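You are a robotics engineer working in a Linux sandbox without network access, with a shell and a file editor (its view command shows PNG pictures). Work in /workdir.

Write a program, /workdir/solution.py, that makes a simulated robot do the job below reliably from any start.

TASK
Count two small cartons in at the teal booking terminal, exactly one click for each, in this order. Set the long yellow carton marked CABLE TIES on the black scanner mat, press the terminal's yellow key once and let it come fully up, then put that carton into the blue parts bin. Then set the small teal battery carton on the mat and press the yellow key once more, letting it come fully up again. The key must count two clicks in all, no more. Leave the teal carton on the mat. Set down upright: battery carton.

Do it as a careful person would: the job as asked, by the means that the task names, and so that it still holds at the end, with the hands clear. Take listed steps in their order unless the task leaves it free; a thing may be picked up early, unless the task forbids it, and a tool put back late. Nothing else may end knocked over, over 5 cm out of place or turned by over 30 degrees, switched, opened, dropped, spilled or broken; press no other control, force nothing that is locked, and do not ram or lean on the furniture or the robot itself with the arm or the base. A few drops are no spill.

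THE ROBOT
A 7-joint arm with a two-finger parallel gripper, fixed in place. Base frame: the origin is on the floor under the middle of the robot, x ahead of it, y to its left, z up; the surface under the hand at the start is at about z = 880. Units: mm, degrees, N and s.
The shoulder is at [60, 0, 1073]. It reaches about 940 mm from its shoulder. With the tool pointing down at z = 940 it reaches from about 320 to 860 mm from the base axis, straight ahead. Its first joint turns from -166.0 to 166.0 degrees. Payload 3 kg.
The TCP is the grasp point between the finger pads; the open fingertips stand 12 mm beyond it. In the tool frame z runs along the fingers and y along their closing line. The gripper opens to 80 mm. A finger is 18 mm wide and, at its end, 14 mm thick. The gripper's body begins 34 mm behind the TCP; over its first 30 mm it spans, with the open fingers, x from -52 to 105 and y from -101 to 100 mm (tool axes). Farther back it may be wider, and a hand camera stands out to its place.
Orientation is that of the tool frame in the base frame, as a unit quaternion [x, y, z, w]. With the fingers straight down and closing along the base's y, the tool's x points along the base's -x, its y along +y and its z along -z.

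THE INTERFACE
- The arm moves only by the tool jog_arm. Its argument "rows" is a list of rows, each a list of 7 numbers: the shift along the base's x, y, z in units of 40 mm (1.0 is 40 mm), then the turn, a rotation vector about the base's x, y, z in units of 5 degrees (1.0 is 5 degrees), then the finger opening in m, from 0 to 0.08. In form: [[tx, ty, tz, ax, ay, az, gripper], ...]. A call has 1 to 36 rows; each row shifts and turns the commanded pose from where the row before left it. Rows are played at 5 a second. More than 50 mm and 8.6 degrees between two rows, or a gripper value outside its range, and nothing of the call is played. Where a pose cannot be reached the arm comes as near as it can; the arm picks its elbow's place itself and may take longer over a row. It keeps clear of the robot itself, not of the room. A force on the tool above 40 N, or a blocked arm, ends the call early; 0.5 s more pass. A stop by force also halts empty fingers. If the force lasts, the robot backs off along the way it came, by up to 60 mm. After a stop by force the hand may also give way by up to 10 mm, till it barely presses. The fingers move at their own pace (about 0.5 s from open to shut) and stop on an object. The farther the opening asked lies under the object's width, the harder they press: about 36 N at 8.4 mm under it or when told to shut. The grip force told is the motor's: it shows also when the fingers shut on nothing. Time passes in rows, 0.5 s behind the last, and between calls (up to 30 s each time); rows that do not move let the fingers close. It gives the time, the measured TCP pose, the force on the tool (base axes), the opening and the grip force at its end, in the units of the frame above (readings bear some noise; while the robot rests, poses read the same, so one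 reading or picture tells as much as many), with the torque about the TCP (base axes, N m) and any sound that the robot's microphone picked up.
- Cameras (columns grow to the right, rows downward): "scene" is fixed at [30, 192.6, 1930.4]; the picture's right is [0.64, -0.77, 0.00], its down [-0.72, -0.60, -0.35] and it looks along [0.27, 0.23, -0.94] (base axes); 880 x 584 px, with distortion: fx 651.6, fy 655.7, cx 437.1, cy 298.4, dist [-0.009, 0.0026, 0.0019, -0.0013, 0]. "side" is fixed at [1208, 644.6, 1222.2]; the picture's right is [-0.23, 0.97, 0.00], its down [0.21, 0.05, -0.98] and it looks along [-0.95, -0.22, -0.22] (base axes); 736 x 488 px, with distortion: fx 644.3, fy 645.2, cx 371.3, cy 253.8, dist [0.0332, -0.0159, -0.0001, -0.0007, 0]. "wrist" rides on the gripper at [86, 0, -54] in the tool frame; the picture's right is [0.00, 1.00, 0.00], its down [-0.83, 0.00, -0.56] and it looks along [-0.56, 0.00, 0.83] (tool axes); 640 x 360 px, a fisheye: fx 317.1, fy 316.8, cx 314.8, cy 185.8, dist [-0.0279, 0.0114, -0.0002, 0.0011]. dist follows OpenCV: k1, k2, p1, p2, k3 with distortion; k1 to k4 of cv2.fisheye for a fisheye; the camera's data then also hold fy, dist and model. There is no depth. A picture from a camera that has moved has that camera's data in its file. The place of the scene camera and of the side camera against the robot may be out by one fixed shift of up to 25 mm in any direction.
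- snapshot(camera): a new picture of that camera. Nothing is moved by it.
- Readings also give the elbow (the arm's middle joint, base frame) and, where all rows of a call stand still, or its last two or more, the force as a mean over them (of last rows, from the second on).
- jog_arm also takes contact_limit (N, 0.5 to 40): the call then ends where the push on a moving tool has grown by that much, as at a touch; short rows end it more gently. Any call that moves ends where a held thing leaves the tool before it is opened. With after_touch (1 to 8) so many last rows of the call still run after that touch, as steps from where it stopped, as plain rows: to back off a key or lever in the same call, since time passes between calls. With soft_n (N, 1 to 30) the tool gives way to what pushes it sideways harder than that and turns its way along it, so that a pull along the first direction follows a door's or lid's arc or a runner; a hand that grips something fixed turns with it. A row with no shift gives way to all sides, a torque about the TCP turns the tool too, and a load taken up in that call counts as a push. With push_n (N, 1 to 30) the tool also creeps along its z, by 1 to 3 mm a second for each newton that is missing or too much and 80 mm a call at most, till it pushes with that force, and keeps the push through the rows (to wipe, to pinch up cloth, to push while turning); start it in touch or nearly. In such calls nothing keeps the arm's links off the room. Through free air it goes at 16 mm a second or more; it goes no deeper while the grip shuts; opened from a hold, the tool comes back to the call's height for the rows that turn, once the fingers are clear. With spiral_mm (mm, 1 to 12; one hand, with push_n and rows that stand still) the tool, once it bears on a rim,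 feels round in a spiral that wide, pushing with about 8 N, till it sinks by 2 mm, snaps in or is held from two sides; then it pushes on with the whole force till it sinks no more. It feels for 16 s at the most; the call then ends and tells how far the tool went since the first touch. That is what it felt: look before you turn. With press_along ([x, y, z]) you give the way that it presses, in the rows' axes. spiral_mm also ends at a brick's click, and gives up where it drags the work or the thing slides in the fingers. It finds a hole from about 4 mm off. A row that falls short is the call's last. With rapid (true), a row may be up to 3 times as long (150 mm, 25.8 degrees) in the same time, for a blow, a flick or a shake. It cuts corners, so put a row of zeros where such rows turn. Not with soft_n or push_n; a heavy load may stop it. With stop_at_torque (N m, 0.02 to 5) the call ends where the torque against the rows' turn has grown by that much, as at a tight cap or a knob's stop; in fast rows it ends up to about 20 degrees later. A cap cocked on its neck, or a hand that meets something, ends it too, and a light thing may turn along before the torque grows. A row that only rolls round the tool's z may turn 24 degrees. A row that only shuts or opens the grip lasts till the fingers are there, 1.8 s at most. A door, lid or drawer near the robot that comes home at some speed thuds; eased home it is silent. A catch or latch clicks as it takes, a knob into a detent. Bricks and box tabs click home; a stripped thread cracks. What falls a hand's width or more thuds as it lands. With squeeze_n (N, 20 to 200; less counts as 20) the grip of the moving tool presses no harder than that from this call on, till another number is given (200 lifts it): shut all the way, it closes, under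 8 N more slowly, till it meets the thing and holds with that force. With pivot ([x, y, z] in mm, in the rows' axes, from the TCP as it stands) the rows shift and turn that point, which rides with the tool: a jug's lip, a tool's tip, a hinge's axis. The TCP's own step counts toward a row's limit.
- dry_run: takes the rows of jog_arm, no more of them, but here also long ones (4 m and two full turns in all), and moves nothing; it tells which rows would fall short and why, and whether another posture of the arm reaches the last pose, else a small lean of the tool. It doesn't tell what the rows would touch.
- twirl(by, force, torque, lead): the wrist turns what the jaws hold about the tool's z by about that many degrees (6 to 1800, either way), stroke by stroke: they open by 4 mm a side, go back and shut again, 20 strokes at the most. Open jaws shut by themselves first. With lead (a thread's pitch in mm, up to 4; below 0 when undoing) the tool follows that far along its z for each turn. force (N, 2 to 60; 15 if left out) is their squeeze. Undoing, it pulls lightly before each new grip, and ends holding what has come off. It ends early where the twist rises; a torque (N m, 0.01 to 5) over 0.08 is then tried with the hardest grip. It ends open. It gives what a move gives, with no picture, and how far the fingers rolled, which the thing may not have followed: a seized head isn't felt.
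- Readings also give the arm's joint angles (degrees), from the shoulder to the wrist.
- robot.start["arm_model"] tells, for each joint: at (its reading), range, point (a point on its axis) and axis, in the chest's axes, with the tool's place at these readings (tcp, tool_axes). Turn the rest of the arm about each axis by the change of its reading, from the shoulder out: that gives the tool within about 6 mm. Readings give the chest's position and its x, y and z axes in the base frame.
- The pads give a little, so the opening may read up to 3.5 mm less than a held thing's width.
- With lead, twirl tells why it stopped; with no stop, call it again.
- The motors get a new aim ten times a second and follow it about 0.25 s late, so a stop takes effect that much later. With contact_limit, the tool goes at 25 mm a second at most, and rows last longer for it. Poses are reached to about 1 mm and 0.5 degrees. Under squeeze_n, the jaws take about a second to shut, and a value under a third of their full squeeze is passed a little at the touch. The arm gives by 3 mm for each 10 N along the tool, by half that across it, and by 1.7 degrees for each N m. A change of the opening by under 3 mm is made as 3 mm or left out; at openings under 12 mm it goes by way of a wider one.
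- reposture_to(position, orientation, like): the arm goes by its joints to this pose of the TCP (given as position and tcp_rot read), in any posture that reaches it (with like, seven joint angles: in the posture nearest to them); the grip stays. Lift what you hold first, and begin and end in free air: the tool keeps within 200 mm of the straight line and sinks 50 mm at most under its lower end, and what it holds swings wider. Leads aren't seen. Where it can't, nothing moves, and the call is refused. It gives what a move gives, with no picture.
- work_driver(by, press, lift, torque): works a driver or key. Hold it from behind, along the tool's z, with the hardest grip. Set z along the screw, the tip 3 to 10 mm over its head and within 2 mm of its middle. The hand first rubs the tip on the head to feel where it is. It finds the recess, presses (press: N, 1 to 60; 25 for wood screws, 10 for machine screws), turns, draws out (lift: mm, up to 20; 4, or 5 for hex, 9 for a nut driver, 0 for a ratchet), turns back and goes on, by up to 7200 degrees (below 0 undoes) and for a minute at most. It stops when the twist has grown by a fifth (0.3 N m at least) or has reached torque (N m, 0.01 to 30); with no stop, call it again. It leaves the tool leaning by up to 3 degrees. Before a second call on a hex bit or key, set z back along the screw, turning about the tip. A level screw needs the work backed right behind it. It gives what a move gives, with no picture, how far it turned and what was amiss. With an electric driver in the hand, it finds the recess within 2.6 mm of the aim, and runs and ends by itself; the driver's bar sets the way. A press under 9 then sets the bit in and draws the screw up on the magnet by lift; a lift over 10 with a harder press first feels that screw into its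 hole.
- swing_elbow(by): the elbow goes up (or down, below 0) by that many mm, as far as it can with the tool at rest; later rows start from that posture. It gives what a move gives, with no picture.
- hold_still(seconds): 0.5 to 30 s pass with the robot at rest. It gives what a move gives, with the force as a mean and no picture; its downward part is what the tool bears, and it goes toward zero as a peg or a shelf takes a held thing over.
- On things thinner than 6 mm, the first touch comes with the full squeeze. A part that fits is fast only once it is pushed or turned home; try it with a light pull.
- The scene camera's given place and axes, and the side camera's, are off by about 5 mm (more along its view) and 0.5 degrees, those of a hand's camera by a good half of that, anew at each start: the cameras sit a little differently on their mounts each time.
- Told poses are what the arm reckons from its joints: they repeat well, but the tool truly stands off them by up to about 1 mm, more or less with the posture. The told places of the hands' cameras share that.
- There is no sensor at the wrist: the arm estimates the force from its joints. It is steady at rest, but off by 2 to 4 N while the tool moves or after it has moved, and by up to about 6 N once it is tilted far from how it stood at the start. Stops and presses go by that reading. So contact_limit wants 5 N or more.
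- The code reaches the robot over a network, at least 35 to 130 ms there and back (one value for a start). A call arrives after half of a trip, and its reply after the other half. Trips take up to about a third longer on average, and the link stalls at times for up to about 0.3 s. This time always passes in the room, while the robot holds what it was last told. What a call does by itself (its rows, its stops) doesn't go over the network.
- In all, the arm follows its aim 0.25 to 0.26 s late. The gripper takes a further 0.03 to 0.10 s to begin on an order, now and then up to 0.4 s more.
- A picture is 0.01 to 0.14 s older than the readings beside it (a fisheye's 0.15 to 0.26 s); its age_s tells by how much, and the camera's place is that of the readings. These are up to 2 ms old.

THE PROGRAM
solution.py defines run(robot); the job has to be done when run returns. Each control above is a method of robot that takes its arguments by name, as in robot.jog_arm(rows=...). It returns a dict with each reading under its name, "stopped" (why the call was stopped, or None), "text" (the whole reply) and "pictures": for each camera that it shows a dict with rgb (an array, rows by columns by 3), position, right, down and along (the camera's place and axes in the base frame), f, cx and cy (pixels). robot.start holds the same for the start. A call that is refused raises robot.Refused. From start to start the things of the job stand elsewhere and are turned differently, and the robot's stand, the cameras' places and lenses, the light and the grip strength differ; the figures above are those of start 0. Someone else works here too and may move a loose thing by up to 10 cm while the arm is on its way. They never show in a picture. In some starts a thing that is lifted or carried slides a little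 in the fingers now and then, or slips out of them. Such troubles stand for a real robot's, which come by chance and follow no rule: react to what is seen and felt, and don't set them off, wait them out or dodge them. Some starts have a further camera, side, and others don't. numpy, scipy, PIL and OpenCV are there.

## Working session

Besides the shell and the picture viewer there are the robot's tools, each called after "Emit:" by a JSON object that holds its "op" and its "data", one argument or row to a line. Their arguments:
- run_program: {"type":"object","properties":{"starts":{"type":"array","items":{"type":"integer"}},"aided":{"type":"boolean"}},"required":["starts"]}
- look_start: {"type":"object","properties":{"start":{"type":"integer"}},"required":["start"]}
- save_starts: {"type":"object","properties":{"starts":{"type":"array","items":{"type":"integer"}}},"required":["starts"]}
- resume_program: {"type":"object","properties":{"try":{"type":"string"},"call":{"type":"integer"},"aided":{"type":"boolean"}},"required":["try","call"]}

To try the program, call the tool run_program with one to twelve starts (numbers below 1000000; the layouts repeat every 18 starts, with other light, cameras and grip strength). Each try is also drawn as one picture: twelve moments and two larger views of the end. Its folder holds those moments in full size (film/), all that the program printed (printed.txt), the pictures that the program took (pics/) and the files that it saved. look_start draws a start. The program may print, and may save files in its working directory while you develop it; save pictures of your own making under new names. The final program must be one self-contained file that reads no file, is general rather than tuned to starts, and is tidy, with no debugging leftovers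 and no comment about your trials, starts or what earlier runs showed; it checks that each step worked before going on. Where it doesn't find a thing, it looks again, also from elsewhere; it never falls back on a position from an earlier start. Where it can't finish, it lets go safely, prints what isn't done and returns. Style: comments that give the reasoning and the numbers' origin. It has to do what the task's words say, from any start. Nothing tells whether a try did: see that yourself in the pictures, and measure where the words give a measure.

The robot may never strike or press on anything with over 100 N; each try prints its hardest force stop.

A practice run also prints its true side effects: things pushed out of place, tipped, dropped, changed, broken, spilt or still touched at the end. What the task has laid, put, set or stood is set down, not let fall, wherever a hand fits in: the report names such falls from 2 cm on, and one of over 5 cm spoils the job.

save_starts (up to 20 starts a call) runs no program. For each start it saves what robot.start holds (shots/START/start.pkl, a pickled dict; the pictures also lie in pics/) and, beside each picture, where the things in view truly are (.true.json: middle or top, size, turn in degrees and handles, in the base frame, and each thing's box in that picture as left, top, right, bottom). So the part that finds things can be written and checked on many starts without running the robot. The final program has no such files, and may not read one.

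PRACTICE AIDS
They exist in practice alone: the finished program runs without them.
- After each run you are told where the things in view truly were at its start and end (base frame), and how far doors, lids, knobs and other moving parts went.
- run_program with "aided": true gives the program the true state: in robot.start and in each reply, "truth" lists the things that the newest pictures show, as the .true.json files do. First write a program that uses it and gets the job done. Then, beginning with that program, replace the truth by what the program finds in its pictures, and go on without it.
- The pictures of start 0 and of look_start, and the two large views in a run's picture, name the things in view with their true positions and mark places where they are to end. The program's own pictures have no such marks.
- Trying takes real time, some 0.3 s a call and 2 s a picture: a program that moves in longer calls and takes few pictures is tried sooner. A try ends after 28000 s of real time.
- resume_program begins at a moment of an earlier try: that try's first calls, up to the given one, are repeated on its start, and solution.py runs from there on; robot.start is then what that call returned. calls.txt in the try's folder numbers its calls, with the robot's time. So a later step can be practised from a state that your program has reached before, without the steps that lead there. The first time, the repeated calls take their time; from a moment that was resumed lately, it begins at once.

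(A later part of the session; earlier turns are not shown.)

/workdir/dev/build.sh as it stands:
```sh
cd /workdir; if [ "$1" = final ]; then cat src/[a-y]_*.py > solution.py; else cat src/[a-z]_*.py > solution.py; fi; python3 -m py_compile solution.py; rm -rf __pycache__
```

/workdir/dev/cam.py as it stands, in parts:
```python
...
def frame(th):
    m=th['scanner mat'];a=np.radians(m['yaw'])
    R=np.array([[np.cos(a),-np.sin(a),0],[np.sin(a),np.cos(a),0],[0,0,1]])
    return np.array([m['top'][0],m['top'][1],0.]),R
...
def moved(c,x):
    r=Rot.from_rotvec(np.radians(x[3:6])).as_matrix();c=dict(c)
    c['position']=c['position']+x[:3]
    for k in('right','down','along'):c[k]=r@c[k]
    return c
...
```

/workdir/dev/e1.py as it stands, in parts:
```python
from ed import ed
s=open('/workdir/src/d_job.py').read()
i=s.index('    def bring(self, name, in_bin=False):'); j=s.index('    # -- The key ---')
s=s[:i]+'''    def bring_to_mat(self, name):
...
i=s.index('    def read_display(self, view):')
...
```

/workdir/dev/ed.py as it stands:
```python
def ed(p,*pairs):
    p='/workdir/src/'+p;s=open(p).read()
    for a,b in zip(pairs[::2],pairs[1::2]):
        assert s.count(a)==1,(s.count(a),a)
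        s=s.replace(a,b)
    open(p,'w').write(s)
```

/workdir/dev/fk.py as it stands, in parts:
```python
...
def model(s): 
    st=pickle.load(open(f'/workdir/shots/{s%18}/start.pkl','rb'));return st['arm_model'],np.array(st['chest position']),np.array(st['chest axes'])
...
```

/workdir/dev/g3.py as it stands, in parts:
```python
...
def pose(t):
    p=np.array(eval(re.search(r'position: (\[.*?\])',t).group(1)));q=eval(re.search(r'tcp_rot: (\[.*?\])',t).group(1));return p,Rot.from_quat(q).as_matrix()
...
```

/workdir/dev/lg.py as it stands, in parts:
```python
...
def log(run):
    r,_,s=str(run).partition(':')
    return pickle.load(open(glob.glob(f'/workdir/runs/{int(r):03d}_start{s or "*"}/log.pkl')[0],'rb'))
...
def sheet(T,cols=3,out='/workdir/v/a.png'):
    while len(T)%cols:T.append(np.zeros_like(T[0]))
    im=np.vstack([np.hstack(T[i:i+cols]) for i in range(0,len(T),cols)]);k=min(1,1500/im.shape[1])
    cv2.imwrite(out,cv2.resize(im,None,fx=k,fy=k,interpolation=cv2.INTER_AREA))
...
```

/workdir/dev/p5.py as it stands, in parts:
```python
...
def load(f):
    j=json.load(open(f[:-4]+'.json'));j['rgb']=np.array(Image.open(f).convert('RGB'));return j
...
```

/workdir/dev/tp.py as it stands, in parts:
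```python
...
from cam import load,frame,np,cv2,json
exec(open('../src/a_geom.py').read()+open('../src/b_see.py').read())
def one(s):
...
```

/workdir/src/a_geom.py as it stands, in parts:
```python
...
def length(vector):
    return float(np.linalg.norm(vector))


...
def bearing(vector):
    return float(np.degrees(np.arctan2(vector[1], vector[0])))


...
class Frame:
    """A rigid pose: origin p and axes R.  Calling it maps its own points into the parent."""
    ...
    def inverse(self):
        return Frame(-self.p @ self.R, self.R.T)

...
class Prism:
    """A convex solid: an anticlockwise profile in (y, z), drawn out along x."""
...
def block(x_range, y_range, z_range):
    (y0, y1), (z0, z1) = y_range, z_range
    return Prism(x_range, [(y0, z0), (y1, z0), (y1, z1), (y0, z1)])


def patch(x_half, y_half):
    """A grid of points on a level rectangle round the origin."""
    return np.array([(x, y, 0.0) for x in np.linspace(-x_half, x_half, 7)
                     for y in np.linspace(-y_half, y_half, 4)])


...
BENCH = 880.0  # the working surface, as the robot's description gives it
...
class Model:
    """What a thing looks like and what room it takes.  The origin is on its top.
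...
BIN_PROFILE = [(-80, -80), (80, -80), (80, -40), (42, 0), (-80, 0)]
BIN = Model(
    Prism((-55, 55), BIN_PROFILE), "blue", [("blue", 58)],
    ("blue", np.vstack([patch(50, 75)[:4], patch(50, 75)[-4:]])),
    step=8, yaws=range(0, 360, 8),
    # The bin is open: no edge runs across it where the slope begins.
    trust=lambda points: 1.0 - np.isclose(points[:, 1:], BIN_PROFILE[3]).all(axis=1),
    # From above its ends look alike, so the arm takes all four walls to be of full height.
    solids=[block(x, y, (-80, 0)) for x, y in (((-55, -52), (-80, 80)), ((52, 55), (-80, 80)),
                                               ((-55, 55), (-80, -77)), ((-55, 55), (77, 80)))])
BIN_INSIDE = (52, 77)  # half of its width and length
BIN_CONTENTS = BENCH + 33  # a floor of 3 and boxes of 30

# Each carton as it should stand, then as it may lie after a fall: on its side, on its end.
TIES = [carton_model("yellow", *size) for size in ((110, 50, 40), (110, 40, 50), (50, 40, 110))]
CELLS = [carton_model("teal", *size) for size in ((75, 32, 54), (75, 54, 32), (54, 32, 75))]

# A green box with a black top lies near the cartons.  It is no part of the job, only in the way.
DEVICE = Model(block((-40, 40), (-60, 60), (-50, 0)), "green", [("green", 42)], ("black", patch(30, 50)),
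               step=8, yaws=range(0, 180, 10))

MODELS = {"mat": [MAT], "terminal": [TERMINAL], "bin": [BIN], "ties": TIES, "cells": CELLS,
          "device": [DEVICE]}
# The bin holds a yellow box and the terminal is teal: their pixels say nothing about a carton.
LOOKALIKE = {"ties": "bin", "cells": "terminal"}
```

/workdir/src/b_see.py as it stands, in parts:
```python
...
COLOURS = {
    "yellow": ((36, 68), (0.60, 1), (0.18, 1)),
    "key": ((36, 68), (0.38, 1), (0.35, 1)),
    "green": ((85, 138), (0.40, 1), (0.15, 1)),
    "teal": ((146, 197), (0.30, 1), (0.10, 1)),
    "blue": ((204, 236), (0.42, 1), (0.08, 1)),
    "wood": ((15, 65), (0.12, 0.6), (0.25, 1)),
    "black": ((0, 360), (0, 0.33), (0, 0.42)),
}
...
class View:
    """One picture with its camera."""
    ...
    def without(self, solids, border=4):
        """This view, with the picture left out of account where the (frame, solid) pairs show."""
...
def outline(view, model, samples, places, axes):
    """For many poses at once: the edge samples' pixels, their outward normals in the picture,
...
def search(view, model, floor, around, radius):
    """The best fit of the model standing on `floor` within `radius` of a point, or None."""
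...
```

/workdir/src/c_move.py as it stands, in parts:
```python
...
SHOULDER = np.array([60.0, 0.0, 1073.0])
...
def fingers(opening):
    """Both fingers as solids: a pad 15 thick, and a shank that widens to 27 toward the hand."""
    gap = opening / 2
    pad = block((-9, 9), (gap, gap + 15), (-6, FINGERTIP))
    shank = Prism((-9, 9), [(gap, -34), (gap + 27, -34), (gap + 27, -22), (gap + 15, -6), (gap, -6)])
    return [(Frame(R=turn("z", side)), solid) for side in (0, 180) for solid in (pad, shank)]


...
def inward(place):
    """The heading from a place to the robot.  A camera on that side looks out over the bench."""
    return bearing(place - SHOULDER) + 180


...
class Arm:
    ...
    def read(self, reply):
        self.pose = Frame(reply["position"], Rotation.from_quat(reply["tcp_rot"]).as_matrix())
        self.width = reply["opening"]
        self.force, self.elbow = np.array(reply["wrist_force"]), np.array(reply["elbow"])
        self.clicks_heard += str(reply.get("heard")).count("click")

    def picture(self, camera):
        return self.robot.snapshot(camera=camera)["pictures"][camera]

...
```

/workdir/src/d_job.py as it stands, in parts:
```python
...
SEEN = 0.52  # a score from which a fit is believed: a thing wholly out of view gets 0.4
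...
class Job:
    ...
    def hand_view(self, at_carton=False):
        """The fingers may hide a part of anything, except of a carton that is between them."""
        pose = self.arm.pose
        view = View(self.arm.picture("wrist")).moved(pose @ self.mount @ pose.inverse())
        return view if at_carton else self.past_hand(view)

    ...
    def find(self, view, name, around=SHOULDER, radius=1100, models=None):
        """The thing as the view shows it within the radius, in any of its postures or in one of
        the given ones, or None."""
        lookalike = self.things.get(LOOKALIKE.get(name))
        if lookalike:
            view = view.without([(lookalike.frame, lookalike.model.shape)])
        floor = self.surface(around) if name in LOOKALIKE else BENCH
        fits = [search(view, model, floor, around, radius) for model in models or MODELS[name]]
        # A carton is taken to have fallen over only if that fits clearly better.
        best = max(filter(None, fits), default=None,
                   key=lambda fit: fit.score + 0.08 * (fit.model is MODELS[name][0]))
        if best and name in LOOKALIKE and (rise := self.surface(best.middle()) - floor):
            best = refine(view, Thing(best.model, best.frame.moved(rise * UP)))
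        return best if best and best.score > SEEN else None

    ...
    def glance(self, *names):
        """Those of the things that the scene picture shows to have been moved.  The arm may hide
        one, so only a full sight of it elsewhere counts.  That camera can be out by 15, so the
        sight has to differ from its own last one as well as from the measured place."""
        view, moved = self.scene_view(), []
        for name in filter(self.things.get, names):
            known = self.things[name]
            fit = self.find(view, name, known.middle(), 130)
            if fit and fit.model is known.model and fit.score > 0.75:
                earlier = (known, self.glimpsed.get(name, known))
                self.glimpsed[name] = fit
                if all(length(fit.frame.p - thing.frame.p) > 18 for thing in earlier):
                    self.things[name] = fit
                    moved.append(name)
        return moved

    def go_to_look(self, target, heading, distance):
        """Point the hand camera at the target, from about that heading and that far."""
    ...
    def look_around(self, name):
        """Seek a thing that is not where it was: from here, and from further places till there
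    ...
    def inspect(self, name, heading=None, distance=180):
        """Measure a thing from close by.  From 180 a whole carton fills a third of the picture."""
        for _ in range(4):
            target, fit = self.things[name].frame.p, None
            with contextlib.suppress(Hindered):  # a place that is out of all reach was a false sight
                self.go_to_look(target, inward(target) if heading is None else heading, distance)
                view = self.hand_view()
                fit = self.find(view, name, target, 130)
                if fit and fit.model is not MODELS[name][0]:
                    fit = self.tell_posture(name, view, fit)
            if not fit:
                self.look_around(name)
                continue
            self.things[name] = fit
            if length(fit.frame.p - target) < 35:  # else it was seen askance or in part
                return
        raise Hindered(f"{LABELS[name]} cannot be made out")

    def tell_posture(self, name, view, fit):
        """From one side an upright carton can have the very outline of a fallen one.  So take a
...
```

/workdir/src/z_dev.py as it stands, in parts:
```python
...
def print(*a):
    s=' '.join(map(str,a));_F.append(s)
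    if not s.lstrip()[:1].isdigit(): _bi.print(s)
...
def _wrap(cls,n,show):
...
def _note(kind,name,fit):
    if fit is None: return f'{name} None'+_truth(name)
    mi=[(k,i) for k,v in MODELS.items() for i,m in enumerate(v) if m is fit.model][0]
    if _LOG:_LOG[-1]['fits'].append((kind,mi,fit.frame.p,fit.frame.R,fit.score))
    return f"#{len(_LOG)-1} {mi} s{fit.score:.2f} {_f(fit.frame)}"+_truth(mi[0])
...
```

```bash
cd /workdir/dev; cat > p8.py <<'E'
import os,sys
os.environ['OMP_NUM_THREADS']='1'
import lg
from lg import *
cv2.setNumThreads(1)
from multiprocessing import Pool
items=pickle.load(open('/tmp/bins.pkl','rb'))
VAR=[((204,236),(0.42,1),(0.08,1)),((204,240),(0.28,1),(0.08,1)),((204,248),(0.15,1),(0.08,1))]
def work(it):
    out=[]
    for var in VAR:
        COLOURS['blue']=var
        v=View(it['pic']).moved(Frame(*it['mo']));pose=Frame(*it['pose'])
        if it['kind']!='scene': v=v.without([(pose@f,s) for f,s in fingers(round(it['w']))])
        r=search(v,BIN,880,*((it['c'],130) if it['kind'] in('inspect','in_bin') else (SHOULDER,1100)))
        out.append([r.score,length(r.frame.p-it['c']),abs((bearing(r.frame.R[:,0])-it['yaw']+90)%180-90)] if r else [0,999,0])
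    return it['n'],it['kind'],np.array(out)
with Pool() as P: R=P.map(work,items,4)
pickle.dump(R,open('p8.pkl','wb'))
np.set_printoptions(suppress=True)
for kind in('inspect','in_bin','survey','scene'):
    A=np.array([r[2] for r in R if r[1]==kind]);print(kind,len(A))
    for k in range(len(VAR)):
        ok=A[:,k,0]>SEEN
        print('  ',k,'seen',ok.sum(),'score',np.percentile(A[:,k,0],[0,5,25,50]).round(2),'err',np.percentile(A[ok,k,1],[50,90,97,100]).round(1),'wrong',(A[ok,k,1]>25).sum(),'yaw',np.percentile(A[ok,k,2],[90,100]).round(1))
for n,kind,A in R:
    if kind in('inspect','in_bin') and (A[:,0].min()<0.68 or A[:,1].max()>4): print(n,kind,A[:,:2].round(2).tolist())
E
time python3 p8.py
```

```text
inspect 80
   0 seen 74 score [0.5  0.51 0.73 0.89] err [ 1.4 10.2 10.4 11.5] wrong 0 yaw [3.2 7.1]
   1 seen 78 score [0.49 0.63 0.86 0.89] err [ 1.2 10.  10.2 10.5] wrong 0 yaw [3.2 7.2]
   2 seen 80 score [0.7  0.7  0.85 0.88] err [ 1.2 10.  10.3 10.5] wrong 0 yaw [3.2 7.2]
in_bin 51
   0 seen 49 score [0.51 0.84 0.88 0.93] err [ 1.2  2.4  5.  10.4] wrong 0 yaw [0.5 6.5]
   1 seen 49 score [0.48 0.81 0.83 0.9 ] err [ 1.2  2.4  5.  10.4] wrong 0 yaw [0.6 6.5]
   2 seen 51 score [0.61 0.76 0.81 0.87] err [ 1.2  2.4  4.9 10.5] wrong 0 yaw [0.6 6.5]
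survey 153
   0 seen 108 score [0.08 0.3  0.44 0.78] err [ 2.9  5.2  6.7 40.7] wrong 2 yaw [ 1.  89.9]
   1 seen 113 score [0.12 0.3  0.51 0.83] err [   3.     5.5 1439.9 1511.4] wrong 9 yaw [ 1. 90.]
   2 seen 121 score [0.18 0.35 0.62 0.8 ] err [   3.2 1467.5 1497.8 1505.5] wrong 24 yaw [64.4 90. ]
scene 51
   0 seen 51 score [0.63 0.7  0.78 0.88] err [ 6.1  9.8 12.4 13.1] wrong 0 yaw [1.  1.5]
   1 seen 51 score [0.6  0.8  0.86 0.89] err [ 5.8 10.7 12.  12.8] wrong 0 yaw [0.8 1.2]
   2 seen 51 score [0.62 0.69 0.87 0.89] err [  6.   10.8  12.2 188.9] wrong 1 yaw [0.9 1.8]
025_start239#12 inspect [[0.62, 1.75], [0.91, 1.06], [0.88, 0.57]]
025_start239#15 in_bin [[0.51, 9.83], [0.48, 9.1], [0.76, 1.35]]
025_start239#16 in_bin [[0.51, 9.83], [0.48, 9.35], [0.76, 1.44]]
031_start251#20 inspect [[0.73, 10.03], [0.71, 9.99], [0.7, 10.01]]
031_start251#21 in_bin [[0.96, 10.45], [0.96, 10.43], [0.94, 10.46]]
031_start251#28 inspect [[0.73, 10.09], [0.71, 10.11], [0.7, 10.11]]
031_start251#29 inspect [[0.73, 10.23], [0.72, 10.19], [0.73, 10.24]]
031_start251#30 inspect [[0.67, 9.93], [0.72, 9.94], [0.7, 9.99]]
031_start251#31 inspect [[0.67, 10.46], [0.7, 10.49], [0.7, 10.51]]
031_start251#32 inspect [[0.7, 10.22], [0.71, 10.2], [0.7, 10.26]]
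031_start251#33 inspect [[0.71, 10.35], [0.7, 10.3], [0.7, 10.38]]
031_start251#34 inspect [[0.69, 10.18], [0.71, 10.13], [0.7, 10.16]]
031_start251#35 inspect [[0.69, 10.25], [0.71, 10.23], [0.7, 10.27]]
031_start251#36 inspect [[0.7, 10.15], [0.7, 10.16], [0.71, 10.16]]
035_start251#20 inspect [[0.96, 6.88], [0.91, 6.97], [0.9, 7.01]]
035_start251#24 inspect [[0.93, 6.44], [0.89, 6.5], [0.87, 6.53]]
035_start251#30 in_bin [[0.97, 6.14], [0.94, 6.09], [0.92, 6.15]]
036_start287#20 in_bin [[0.93, 1.29], [0.82, 1.37], [0.61, 1.2]]
043_start1013#12 inspect [[0.5, 11.77], [0.63, 1.2], [0.83, 1.07]]
043_start1013#13 inspect [[0.51, 11.99], [0.62, 1.58], [0.84, 1.37]]
043_start1013#17 inspect [[0.5, 1.47], [0.83, 1.31], [0.79, 0.75]]
043_start1013#18 inspect [[0.51, 1.42], [0.84, 1.06], [0.81, 0.58]]
043_start1013#22 inspect [[0.5, 11.35], [0.63, 1.02], [0.82, 1.06]]
043_start1013#23 inspect [[0.53, 11.51], [0.49, 10.69], [0.81, 1.32]]
043_start1013#27 inspect [[0.5, 10.88], [0.64, 1.2], [0.81, 1.15]]
043_start1013#28 inspect [[0.52, 11.13], [0.49, 10.36], [0.82, 1.59]]
real	3m24.814s
user	6m39.540s
sys	0m2.130s
```

```bash
cd /workdir/dev; grep -n "BIN\b" ../src/*.py | cut -c1-140; python3 - <<'E'
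from ed import ed
ed('a_geom.py','''BIN = Model(
    Prism((-55, 55), BIN_PROFILE), "blue", [("blue", 58)],
    ("blue", np.vstack([patch(50, 75)[:4], patch(50, 75)[-4:]])),
    step=8, yaws=range(0, 360, 8),
    # The bin is open: no edge runs across it where the slope begins.
    trust=lambda points: 1.0 - np.isclose(points[:, 1:], BIN_PROFILE[3]).all(axis=1),
    # From above its ends look alike, so the arm takes all four walls to be of full height.
    solids=[block(x, y, (-80, 0)) for x, y in (((-55, -52), (-80, 80)), ((52, 55), (-80, 80)),
                                               ((-55, 55), (-80, -77)), ((-55, 55), (77, 80)))])
BIN_INSIDE = (52, 77)  # half of its width and length
BIN_CONTENTS = BENCH + 33  # a floor of 3 and boxes of 30
''','''BIN_INSIDE = (52, 77)  # half of its width and length
BIN_CONTENTS = BENCH + 33  # a floor of 3 and boxes of 30


def bin_model(wall_colour):
    return Model(
        Prism((-55, 55), BIN_PROFILE), wall_colour, [("blue", 58)],
        ("blue", np.vstack([patch(50, 75)[:4], patch(50, 75)[-4:]])),
        step=8, yaws=range(0, 360, 8),
        # The bin is open: no edge runs across it where the slope begins.
        trust=lambda points: 1.0 - np.isclose(points[:, 1:], BIN_PROFILE[3]).all(axis=1),
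        # From above its ends look alike, so the arm takes all four walls to be of full height.
        solids=[block(x, y, (-80, 0)) for x, y in (((-55, -52), (-80, 80)), ((52, 55), (-80, 80)),
                                                   ((-55, 55), (-80, -77)), ((-55, 55), (77, 80)))])


# Its rim is always a full blue, but an outer wall that is seen at a slant may look nearly grey.
BINS = [bin_model("blue"), bin_model("bluish")]
''','''(75, 54, 32), (54, 32, 75))]
''','''(75, 54, 32), (54, 32, 75))]
FALLEN = TIES[1:] + CELLS[1:]
''','''"bin": [BIN],''','''"bin": BINS,''')
ed('b_see.py','''    "blue": ((204, 236), (0.42, 1), (0.08, 1)),
''','''    "blue": ((204, 236), (0.42, 1), (0.08, 1)),
    "bluish": ((204, 248), (0.15, 1), (0.08, 1)),
''')
ed('d_job.py','''        """The thing as the view shows it within the radius, in any of its postures or in one of
        the given ones, or None."""
''','''        """The thing as the view shows it within the radius, or None.  All its models are tried,
        or just the given ones."""
''','''        # A carton is taken to have fallen over only if that fits clearly better.
''','''        # The first model is the usual one; another, such as a fallen carton, has to fit clearly better.
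''','''            if fit and fit.model is known.model and fit.score > 0.75:
''','''            if fit and fit.model.height == known.model.height and fit.score > 0.75:
''','''        """Measure a thing from close by.  From 180 a whole carton fills a third of the picture."""
        for _ in range(4):
            target, fit = self.things[name].frame.p, None
            with contextlib.suppress(Hindered):  # a place that is out of all reach was a false sight
                self.go_to_look(target, inward(target) if heading is None else heading, distance)
                view = self.hand_view()
                fit = self.find(view, name, target, 130)
                if fit and fit.model is not MODELS[name][0]:
                    fit = self.tell_posture(name, view, fit)
            if not fit:
                self.look_around(name)
''','''        """Measure a thing from close by.  From 180 a whole carton fills a third of the picture.
        Glare and shade depend on the side from which it is seen, so a miss changes that side."""
        misses = 0
        for _ in range(4):
            target, fit = self.things[name].frame.p, None
            side = (inward(target) if heading is None else heading) + (0, 40, -40, 70)[misses]
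            with contextlib.suppress(Hindered):  # a place that is out of all reach was a false sight
                self.go_to_look(target, side, distance)
                view = self.hand_view()
                fit = self.find(view, name, target, 130)
                if fit and fit.model in FALLEN:
                    fit = self.tell_posture(name, view, fit)
            if not fit:
                misses += 1
                self.look_around(name)
''')
E
cat > p9.py <<'E'
import os,sys
os.environ['OMP_NUM_THREADS']='1'
from lg import *
cv2.setNumThreads(1)
from multiprocessing import Pool
items=pickle.load(open('/tmp/bins.pkl','rb'))
def work(it):
    out=[]
    v=View(it['pic']).moved(Frame(*it['mo']));pose=Frame(*it['pose'])
    if it['kind']!='scene': v=v.without([(pose@f,s) for f,s in fingers(round(it['w']))])
    for m in BINS:
        r=search(v,m,880,*((it['c'],130) if it['kind'] in('inspect','in_bin') else (SHOULDER,1100)))
        out.append([r.score,length(r.frame.p-it['c']),abs((bearing(r.frame.R[:,0])-it['yaw']+90)%180-90)] if r else [0,999,0])
    out.append(out[0] if out[0][0]+.08>out[1][0] else out[1])
    return it['n'],it['kind'],np.array(out)
with Pool() as P: R=P.map(work,[i for i in items if '251' not in i['n']],4)
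np.set_printoptions(suppress=True)
for kind in('inspect','in_bin','survey','scene'):
    A=np.array([r[2] for r in R if r[1]==kind]);print(kind,len(A))
    for k in (0,2):
        ok=A[:,k,0]>SEEN
        print('  ',k,'seen',ok.sum(),'score',np.percentile(A[:,k,0],[0,5,25,50]).round(2),'err',np.percentile(A[ok,k,1],[50,90,97,100]).round(1),'wrong',(A[ok,k,1]>25).sum(),'yaw',np.percentile(A[ok,k,2],[90,100]).round(1))
for n,kind,A in R:
    if A[2,0]>SEEN and A[2,1]>15: print(n,kind,A[:,:2].round(2).tolist())
E
time python3 p9.py
```

```text
../src/a_geom.py:223:BIN = Model(
../src/a_geom.py:243:MODELS = {"mat": [MAT], "terminal": [TERMINAL], "bin": [BIN], "ties": TIES, "cells": CELLS,
inspect 66
   0 seen 60 score [0.5  0.5  0.83 0.91] err [ 1.2  1.9  4.6 11.5] wrong 0 yaw [0.7 1. ]
   2 seen 66 score [0.72 0.79 0.85 0.91] err [1.1 1.9 2.  2.6] wrong 0 yaw [0.7 1. ]
in_bin 49
   0 seen 47 score [0.51 0.84 0.87 0.93] err [1.2 2.  3.1 3.6] wrong 0 yaw [0.5 1.4]
   2 seen 49 score [0.76 0.84 0.87 0.93] err [1.2 1.9 3.  3.6] wrong 0 yaw [0.5 1.4]
survey 147
   0 seen 102 score [0.08 0.25 0.43 0.77] err [ 2.8  5.2  6.9 40.7] wrong 2 yaw [ 1.  89.9]
   2 seen 103 score [0.08 0.25 0.43 0.77] err [ 2.8  5.2  6.8 40.7] wrong 2 yaw [ 1.  89.9]
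scene 49
   0 seen 49 score [0.63 0.69 0.77 0.88] err [ 5.6  9.8 12.4 13.1] wrong 0 yaw [1.  1.5]
   2 seen 49 score [0.63 0.79 0.89 0.91] err [ 5.7 10.  12.4 13.1] wrong 0 yaw [0.9 1.1]
040_start1001#3 survey [[0.59, 40.68], [0.54, 40.9], [0.59, 40.68]]
043_start1013#2 survey [[0.57, 29.65], [0.55, 29.63], [0.57, 29.65]]
real	1m51.644s
user	3m37.226s
sys	0m2.107s
```

```bash
cd /workdir; rm -f runs/043_start1013/log.pkl; sh dev/build.sh; cat >> solution.py <<'E'
_wrap(Job,'tell_posture',lambda s,r,n,v,f:_note('posture',n,r))
_wrap(Job,'inspect',lambda s,r,n,*a,**k:f'{n} s{s.things[n].score:.2f}')
_wrap(Job,'look_around',lambda s,r,n:f'{n} s{s.things[n].score:.2f}')
E
tail -3 solution.py >> src/z_dev.py; python3 -m py_compile solution.py; rm -rf __pycache__; df -h . | tail -1
```

```text
/dev/vda        252G  4.5G   77G   6% /
```

Emit:
{"op": "run_program", "data": {
  "starts": [1013,1024,1025,1026,1027,1028,1029,1031]
}}

```text
start 1013: the program ran to its end; ended at 138 s after 98 calls; force stops 0; side effects: none; picture: runs/044_start1013/film.png
truly, at the start (base frame, mm): cable tie box middle [215.0, 438.0, 900.0], turned 26.0 degrees; scanner mat top [270.0, 678.0, 884.0], turned 0.0 degrees; booking terminal scan key middle [40.0, 760.0, 938.0], slid to -0.0 (shut 0.0, open 3.0); parts bin middle [550.0, 640.0, 920.0], turned 180.0 degrees; battery box middle [57.0, 540.0, 907.0], turned -56.0 degrees; tagged direct box middle [-150.0, 478.0, 905.0], turned 0.0 degrees; booking terminal mode dial middle [-60.0, 762.0, 947.0], turned to 0.0 degrees (shut 0.0, open 100.0); booking terminal power switch middle [-150.0, 767.0, 955.0], turned to 50.0 degrees (shut 0.0, open 50.0)
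truly, at the end (base frame, mm): cable tie box middle [551.0, 635.0, 933.0], turned 91.0 degrees; scanner mat top [270.0, 678.0, 884.0], turned 0.0 degrees; booking terminal scan key middle [40.0, 760.0, 938.0], slid to -0.0 (shut 0.0, open 3.0); parts bin middle [550.0, 640.0, 920.0], turned 180.0 degrees; battery box middle [270.0, 626.0, 911.0], turned -105.0 degrees; tagged direct box middle [-150.0, 478.0, 905.0], turned 0.0 degrees
truly, parts that move: booking terminal scan key slides from 0 (shut) to 3 (open) mm: -0 at the start, -0 to 3 on the way, -0 at the end; booking terminal mode dial turns from 0 (shut) to 100 (open) degrees: 0 at the start, 0 to 0 on the way, 0 at the end; booking terminal power switch turns from 0 (shut) to 50 (open) degrees: 50 at the start, 50 to 50 on the way, 50 at the end
Counted in with one click: the CABLE TIES carton.
Counted in with one click: the battery carton.

start 1024: the program ran to its end; ended at 138 s after 100 calls; force stops 0; side effects: none; picture: runs/044_start1024/film.png
truly, at the start (base frame, mm): cable tie box middle [164.0, 656.0, 900.0], turned -54.0 degrees; scanner mat top [370.0, 678.0, 884.0], turned 0.0 degrees; booking terminal scan key middle [140.0, 760.0, 938.0], slid to -0.0 (shut 0.0, open 3.0); parts bin middle [650.0, 640.0, 920.0], turned 180.0 degrees; battery box middle [460.0, 504.0, 907.0], turned -12.0 degrees; marker pen middle [580.0, 438.0, 889.0], turned 70.0 degrees
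truly, at the end (base frame, mm): cable tie box middle [651.0, 628.0, 933.0], turned -90.0 degrees; scanner mat top [370.0, 678.0, 884.0], turned 0.0 degrees; booking terminal scan key middle [140.0, 760.0, 938.0], slid to -0.0 (shut 0.0, open 3.0); parts bin middle [650.0, 640.0, 920.0], turned 180.0 degrees; battery box middle [369.0, 628.0, 911.0], turned 60.0 degrees; tagged direct box middle [-50.0, 478.0, 905.0], turned 0.0 degrees
truly, parts that move: booking terminal scan key slides from 0 (shut) to 3 (open) mm: -0 at the start, -0 to 3 on the way, -0 at the end; booking terminal mode dial turns from 0 (shut) to 100 (open) degrees: 0 at the start, 0 to 0 on the way, 0 at the end; booking terminal power switch turns from 0 (shut) to 50 (open) degrees: 50 at the start, 50 to 50 on the way, 50 at the end
Counted in with one click: the CABLE TIES carton.
Counted in with one click: the battery carton.

start 1025: the program ran to its end; ended at 148 s after 119 calls; force stops 0; side effects: none; picture: runs/044_start1025/film.png
truly, at the start (base frame, mm): cable tie box middle [151.0, 638.0, 900.0], turned -168.0 degrees; scanner mat top [420.0, 678.0, 884.0], turned 0.0 degrees; booking terminal scan key middle [190.0, 760.0, 938.0], slid to -0.0 (shut 0.0, open 3.0); parts bin middle [700.0, 640.0, 920.0], turned 180.0 degrees; battery box middle [220.0, 531.0, 907.0], turned -118.0 degrees
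truly, at the end (base frame, mm): cable tie box middle [704.0, 637.0, 933.0], turned -104.0 degrees; scanner mat top [420.0, 678.0, 884.0], turned 0.0 degrees; booking terminal scan key middle [190.0, 760.0, 938.0], slid to -0.0 (shut 0.0, open 3.0); parts bin middle [700.0, 640.0, 920.0], turned 180.0 degrees; battery box middle [420.0, 626.0, 911.0], turned -120.0 degrees; tagged direct box middle [0.0, 478.0, 905.0], turned 0.0 degrees
truly, parts that move: booking terminal scan key slides from 0 (shut) to 3 (open) mm: -0 at the start, -0 to 3 on the way, -0 at the end; booking terminal mode dial turns from 0 (shut) to 100 (open) degrees: 0 at the start, 0 to 0 on the way, 0 at the end; booking terminal power switch turns from 0 (shut) to 50 (open) degrees: 50 at the start, 50 to 50 on the way, 50 at the end
Hindered: the CABLE TIES carton is not where it was.
Hindered: the CABLE TIES carton is not where it was.
Counted in with one click: the CABLE TIES carton.
Counted in with one click: the battery carton.

start 1026: the program ran to its end; ended at 135 s after 99 calls; force stops 0; side effects: none; picture: runs/044_start1026/film.png
truly, at the start (base frame, mm): cable tie box middle [135.0, 452.0, 900.0], turned 47.0 degrees; scanner mat top [420.0, 578.0, 884.0], turned 0.0 degrees; booking terminal scan key middle [190.0, 660.0, 938.0], slid to -0.0 (shut 0.0, open 3.0); parts bin middle [700.0, 540.0, 920.0], turned 180.0 degrees; battery box middle [372.0, 278.0, 907.0], turned -177.0 degrees; marker pen middle [630.0, 338.0, 889.0], turned 70.0 degrees
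truly, at the end (base frame, mm): cable tie box middle [700.0, 533.0, 933.0], turned 90.0 degrees; scanner mat top [420.0, 578.0, 884.0], turned 0.0 degrees; booking terminal scan key middle [190.0, 660.0, 938.0], slid to -0.0 (shut 0.0, open 3.0); parts bin middle [700.0, 540.0, 920.0], turned -180.0 degrees; battery box middle [419.0, 527.0, 911.0], turned -120.0 degrees; tagged direct box middle [0.0, 378.0, 905.0], turned 0.0 degrees; booking terminal mode dial middle [90.0, 662.0, 947.0], turned to 0.0 degrees (shut 0.0, open 100.0); booking terminal power switch middle [0.0, 667.0, 955.0], turned to 50.0 degrees (shut 0.0, open 50.0)
truly, parts that move: booking terminal scan key slides from 0 (shut) to 3 (open) mm: -0 at the start, -0 to 3 on the way, -0 at the end; booking terminal mode dial turns from 0 (shut) to 100 (open) degrees: 0 at the start, 0 to 0 on the way, 0 at the end; booking terminal power switch turns from 0 (shut) to 50 (open) degrees: 50 at the start, 50 to 50 on the way, 50 at the end
Counted in with one click: the CABLE TIES carton.
Counted in with one click: the battery carton.

start 1027: the program ran to its end; ended at 135 s after 100 calls; force stops 0; side effects: none; picture: runs/044_start1027/film.png
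truly, at the start (base frame, mm): cable tie box middle [89.0, 429.0, 900.0], turned -84.0 degrees; scanner mat top [320.0, 578.0, 884.0], turned 0.0 degrees; booking terminal scan key middle [90.0, 660.0, 938.0], slid to -0.0 (shut 0.0, open 3.0); parts bin middle [600.0, 540.0, 920.0], turned 180.0 degrees; battery box middle [443.0, 358.0, 907.0], turned -69.0 degrees; marker pen middle [530.0, 338.0, 889.0], turned 70.0 degrees; box of fuses middle [600.0, 510.0, 898.0], turned 175.0 degrees
truly, at the end (base frame, mm): cable tie box middle [600.0, 541.0, 933.0], turned -89.0 degrees; scanner mat top [320.0, 578.0, 884.0], turned 0.0 degrees; booking terminal scan key middle [90.0, 660.0, 938.0], slid to -0.0 (shut 0.0, open 3.0); parts bin middle [600.0, 540.0, 920.0], turned 180.0 degrees; battery box middle [320.0, 527.0, 911.0], turned -120.0 degrees; tagged direct box middle [-100.0, 378.0, 905.0], turned 0.0 degrees; booking terminal mode dial middle [-10.0, 662.0, 947.0], turned to 0.0 degrees (shut 0.0, open 100.0); booking terminal power switch middle [-100.0, 667.0, 955.0], turned to 50.0 degrees (shut 0.0, open 50.0)
truly, parts that move: booking terminal scan key slides from 0 (shut) to 3 (open) mm: -0 at the start, -0 to 3 on the way, -0 at the end; booking terminal mode dial turns from 0 (shut) to 100 (open) degrees: 0 at the start, 0 to 0 on the way, 0 at the end; booking terminal power switch turns from 0 (shut) to 50 (open) degrees: 50 at the start, 50 to 50 on the way, 50 at the end
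Counted in with one click: the CABLE TIES carton.
Counted in with one click: the battery carton.

start 1028: the program ran to its end; ended at 136 s after 100 calls; force stops 0; side effects: none; picture: runs/044_start1028/film.png
truly, at the start (base frame, mm): cable tie box middle [135.0, 535.0, 900.0], turned -132.0 degrees; scanner mat top [420.0, 578.0, 884.0], turned 0.0 degrees; booking terminal scan key middle [190.0, 660.0, 938.0], slid to -0.0 (shut 0.0, open 3.0); parts bin middle [700.0, 540.0, 920.0], turned 180.0 degrees; battery box middle [532.0, 294.0, 907.0], turned -140.0 degrees; booking terminal mode dial middle [90.0, 662.0, 947.0], turned to 0.0 degrees (shut 0.0, open 100.0); booking terminal power switch middle [0.0, 667.0, 955.0], turned to 50.0 degrees (shut 0.0, open 50.0); tagged direct box middle [0.0, 378.0, 905.0], turned 0.0 degrees
truly, at the end (base frame, mm): cable tie box middle [702.0, 529.0, 933.0], turned -90.0 degrees; scanner mat top [420.0, 578.0, 884.0], turned 0.0 degrees; booking terminal scan key middle [190.0, 660.0, 938.0], slid to -0.0 (shut 0.0, open 3.0); parts bin middle [701.0, 540.0, 920.0], turned -180.0 degrees; battery box middle [421.0, 528.0, 911.0], turned -120.0 degrees; tagged direct box middle [0.0, 378.0, 905.0], turned 0.0 degrees
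truly, parts that move: booking terminal scan key slides from 0 (shut) to 3 (open) mm: -0 at the start, -0 to 3 on the way, -0 at the end; booking terminal mode dial turns from 0 (shut) to 100 (open) degrees: 0 at the start, 0 to 0 on the way, 0 at the end; booking terminal power switch turns from 0 (shut) to 50 (open) degrees: 50 at the start, 50 to 50 on the way, 50 at the end
Counted in with one click: the CABLE TIES carton.
Counted in with one click: the battery carton.

start 1029: the program ran to its end; ended at 161 s after 122 calls; force stops 0; side effects: none; picture: runs/044_start1029/film.png
truly, at the start (base frame, mm): cable tie box middle [417.0, 134.0, 900.0], turned 135.0 degrees; scanner mat top [741.0, 147.0, 884.0], turned -45.0 degrees; booking terminal scan key middle [636.0, 368.0, 938.0], slid to -0.0 (shut 0.0, open 3.0); parts bin middle [912.0, -78.0, 920.0], turned 135.0 degrees; battery box middle [537.0, 0.0, 907.0], turned 135.0 degrees
truly, at the end (base frame, mm): cable tie box middle [914.0, -76.0, 933.0], turned -135.0 degrees; scanner mat top [741.0, 147.0, 884.0], turned -45.0 degrees; booking terminal scan key middle [636.0, 368.0, 938.0], slid to -0.0 (shut 0.0, open 3.0); parts bin middle [912.0, -77.0, 920.0], turned 135.0 degrees; battery box middle [706.0, 112.0, 911.0], turned -165.0 degrees; tagged direct box middle [303.0, 303.0, 905.0], turned -45.0 degrees; booking terminal mode dial middle [567.0, 440.0, 947.0], turned to 0.0 degrees (shut 0.0, open 100.0); booking terminal power switch middle [507.0, 507.0, 955.0], turned to 50.0 degrees (shut 0.0, open 50.0); tagged network switch middle [154.0, 479.0, 895.0], turned -40.0 degrees
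truly, parts that move: booking terminal scan key slides from 0 (shut) to 3 (open) mm: -0 at the start, -0 to 3 on the way, -0 at the end; booking terminal mode dial turns from 0 (shut) to 100 (open) degrees: 0 at the start, 0 to 0 on the way, 0 at the end; booking terminal power switch turns from 0 (shut) to 50 (open) degrees: 50 at the start, 50 to 50 on the way, 50 at the end
The fingers have lost the battery carton.
Counted in with one click: the CABLE TIES carton.
Counted in with one click: the battery carton.

start 1031: the program ran to its end; ended at 138 s after 99 calls; force stops 0; side effects: none; picture: runs/044_start1031/film.png
truly, at the start (base frame, mm): cable tie box middle [215.0, 438.0, 900.0], turned 26.0 degrees; scanner mat top [270.0, 678.0, 884.0], turned 0.0 degrees; booking terminal scan key middle [40.0, 760.0, 938.0], slid to -0.0 (shut 0.0, open 3.0); parts bin middle [550.0, 640.0, 920.0], turned 180.0 degrees; battery box middle [57.0, 540.0, 907.0], turned -56.0 degrees; marker pen middle [480.0, 438.0, 889.0], turned 70.0 degrees
truly, at the end (base frame, mm): cable tie box middle [551.0, 629.0, 933.0], turned 90.0 degrees; scanner mat top [270.0, 678.0, 884.0], turned 0.0 degrees; booking terminal scan key middle [40.0, 760.0, 938.0], slid to -0.0 (shut 0.0, open 3.0); parts bin middle [550.0, 640.0, 920.0], turned 180.0 degrees; battery box middle [270.0, 627.0, 911.0], turned -105.0 degrees; tagged direct box middle [-150.0, 478.0, 905.0], turned 0.0 degrees
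truly, parts that move: booking terminal scan key slides from 0 (shut) to 3 (open) mm: -0 at the start, -0 to 3 on the way, -0 at the end; booking terminal mode dial turns from 0 (shut) to 100 (open) degrees: 0 at the start, 0 to 0 on the way, 0 at the end; booking terminal power switch turns from 0 (shut) to 50 (open) degrees: 50 at the start, 50 to 50 on the way, 50 at the end
Counted in with one click: the CABLE TIES carton.
Counted in with one click: the battery carton.
```

```bash
cd /workdir; cat > dev/margins.py <<'E'
import sys,glob,re
for f in sorted(glob.glob(f'/workdir/runs/{sys.argv[1]}_*/dev.txt')):
    t=open(f).read();o=[]
    for lab,pat in [('iT',r'inspect ties s([\d.]+)'),('iC',r'inspect cells s([\d.]+)'),('iB',r'inspect bin s([\d.]+)'),('conf',r'confirm #.*? s([\d.]+)'),('key',r'measure_key #.*? s([\d.]+)'),('mat',r"fish #1 \('mat', 0\) s([\d.]+)"),('term',r"fish #1 \('terminal', 0\) s([\d.]+)"),('pr',r'print s([\d.]+)')]:
        v=re.findall(pat,t);o.append(f"{lab} {min(v) if v else '-'}")
    print(f.split('/')[-2],' '.join(o),'cb',re.findall(r'check_bin #.*? s([\d.]+).*gap ([\d.]+)',t),'LA',t.count('look_around'),'TP',t.count('tell_posture'))
E
python3 dev/margins.py 044; grep -vE " jog | elbow " runs/044_start1025/dev.txt | cut -c1-130 | grep -B4 -A4 Hindered
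```

```text
044_start1013 iT 0.95 iC 0.97 iB 0.83 conf 0.97 key 0.81 mat 0.88 term 0.85 pr 0.97 cb [('0.59', '2.8')] LA 0 TP 0
044_start1024 iT 0.74 iC 0.95 iB 0.86 conf 0.74 key 0.80 mat 0.74 term 0.76 pr 0.95 cb [('0.47', '3.4')] LA 0 TP 0
044_start1025 iT 0.86 iC 0.96 iB 0.81 conf 0.55 key 0.75 mat 0.83 term 0.86 pr 0.98 cb [('0.53', '3.9')] LA 0 TP 0
044_start1026 iT 0.92 iC 0.97 iB 0.94 conf 0.72 key 0.84 mat 0.91 term 0.92 pr 0.96 cb [('0.47', '2.4')] LA 0 TP 0
044_start1027 iT 0.97 iC 0.97 iB 0.93 conf 0.98 key 0.83 mat 0.94 term 0.90 pr 0.96 cb [('0.68', '1.6')] LA 0 TP 0
044_start1028 iT 0.98 iC 0.96 iB 0.85 conf 0.98 key 0.80 mat 0.96 term 0.82 pr 0.96 cb [('0.49', '1.6')] LA 0 TP 0
044_start1029 iT 0.97 iC 0.93 iB 0.92 conf 0.97 key 0.88 mat 0.94 term 0.87 pr 0.93 cb [('0.63', '1.5')] LA 0 TP 0
044_start1031 iT 0.95 iC 0.96 iB 0.87 conf 0.88 key 0.85 mat 0.89 term 0.85 pr 0.97 cb [('0.59', '3.0')] LA 0 TP 0
  62.0 inspect ties s0.86
  62.0 choose to grip the CABLE TIES carton: [414.0, 617.0, 919.0] [241.0, 40.0, 0.0] tw-1 sp513
  65.3   confirm #14 ('ties', 0) s0.55 [429.7, 641.1, 924.0] [61.3, 0.0, 0.0] gap 14.0
  65.3 find fish #14 ('ties', 0) s0.66 [425.6, 646.4, 924.0] [51.3, 0.0, 0.0]
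Hindered: the CABLE TIES carton is not where it was.
  65.3 choose to look from: [628.0, 568.0, 1073.0] [225.0, 24.0, 0.0] tw-0 sp657
  68.7 find fish #15 ('bin', 0) s0.81 [702.4, 641.3, 960.0] [0.4, 0.0, 0.0]
  68.7 inspect bin s0.81
  68.7 choose to look from: [393.0, 606.0, 1005.0] [231.0, 24.0, 0.0] tw10 sp535
--
  72.4 inspect ties s0.95
  72.4 choose to grip the CABLE TIES carton: [415.0, 616.0, 919.0] [241.0, 40.0, 0.0] tw-1 sp513
  75.6   confirm #17 ('ties', 0) s0.64 [428.6, 639.2, 924.0] [-118.7, 0.0, 0.0] gap 12.2
  75.6 find fish #17 ('ties', 0) s0.64 [420.2, 633.3, 924.0] [59.3, 0.0, 0.0]
Hindered: the CABLE TIES carton is not where it was.
  75.6 choose to look from: [629.0, 568.0, 1073.0] [225.0, 24.0, 0.0] tw0 sp658
  79.0 find fish #18 ('bin', 0) s0.85 [701.8, 640.4, 960.0] [0.3, 0.0, 0.0]
  79.0 inspect bin s0.85
  79.0 choose to look from: [393.0, 588.0, 1005.0] [239.0, 24.0, 0.0] tw1 sp519
```

```bash
cd /workdir/dev; cat > p10.py <<'E'
import re
from lg import *
d='/workdir/runs/044_start1025/';t=open(d+'dev.txt').read()
m=re.search(r'survey mount (\[.*?\]) (\[.*?\])',t);print(m[0])
for l in t.split('\n'):
    if "('ties'" in l and ('confirm' in l or 'find' in l): print(l[:120])
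mount=Frame(eval(m[1]),Rotation.from_euler('ZYX',eval(m[2]),degrees=True).as_matrix())
L=log('44:1025');T=[]
for i in (13,14,16,17,19,20):
    e=L[i];pose=Frame(e['p'],e['R']);v=View(e['pic']).moved(pose@mount@pose.inverse())
    im=cv2.resize(cv2.cvtColor(np.asarray(e['pic']['rgb']),cv2.COLOR_RGB2BGR),None,fx=2,fy=2)
    fs=[(e['fits'][0],(0,0,255))]+([(L[i-1]['fits'][0],(0,255,0))] if e['fits'][0][0]=='confirm' else [])
    for f,c in fs:
        px,_,w=(a[0] for a in outline(v,TIES[0],TIES[0].dense,f[2][None],f[3][None]))
        for q in px[w>0]: cv2.circle(im,(int(2*q[0]+.5),int(2*q[1]+.5)),1,c,-1)
    T.append(im[0:520,400:880])
sheet(T[::2]+T[1::2],3)
E
python3 p10.py
```

```text
survey mount [-1.0, 0.4, -2.0] [-0.2, -0.0, -0.2]
  15.0 find radi #3 ('ties', 1) s0.99 [151.7, 639.6, 930.0] [-167.8, 0.0, 0.0]
  19.2 find fish #4 ('ties', 0) s1.00 [153.7, 638.7, 920.0] [11.9, 0.0, 0.0]
  22.0   confirm #5 ('ties', 0) s0.97 [155.0, 638.9, 920.0] [12.0, 0.0, 0.0] gap 1.3
  40.4 find fish #9 ('ties', 0) s0.87 [421.3, 629.3, 924.0] [60.0, 0.0, 0.0]
  46.6 find radi #10 ('ties', 0) s1.00 [421.6, 626.4, 924.0] [60.5, 0.0, 0.0]
  62.0 find fish #13 ('ties', 0) s0.86 [421.2, 629.9, 924.0] [61.0, 0.0, 0.0]
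  65.3   confirm #14 ('ties', 0) s0.55 [429.7, 641.1, 924.0] [61.3, 0.0, 0.0] gap 14.0
  65.3 find fish #14 ('ties', 0) s0.66 [425.6, 646.4, 924.0] [51.3, 0.0, 0.0]
  72.4 find fish #16 ('ties', 0) s0.95 [421.8, 629.1, 924.0] [-119.0, 0.0, 0.0]
  75.6   confirm #17 ('ties', 0) s0.64 [428.6, 639.2, 924.0] [-118.7, 0.0, 0.0] gap 12.2
  75.6 find fish #17 ('ties', 0) s0.64 [420.2, 633.3, 924.0] [59.3, 0.0, 0.0]
  82.7 find fish #19 ('ties', 0) s0.90 [420.5, 629.2, 924.0] [60.4, 0.0, 0.0]
  86.0   confirm #20 ('ties', 0) s0.78 [420.6, 631.1, 924.0] [58.8, 0.0, 0.0] gap 1.9
```

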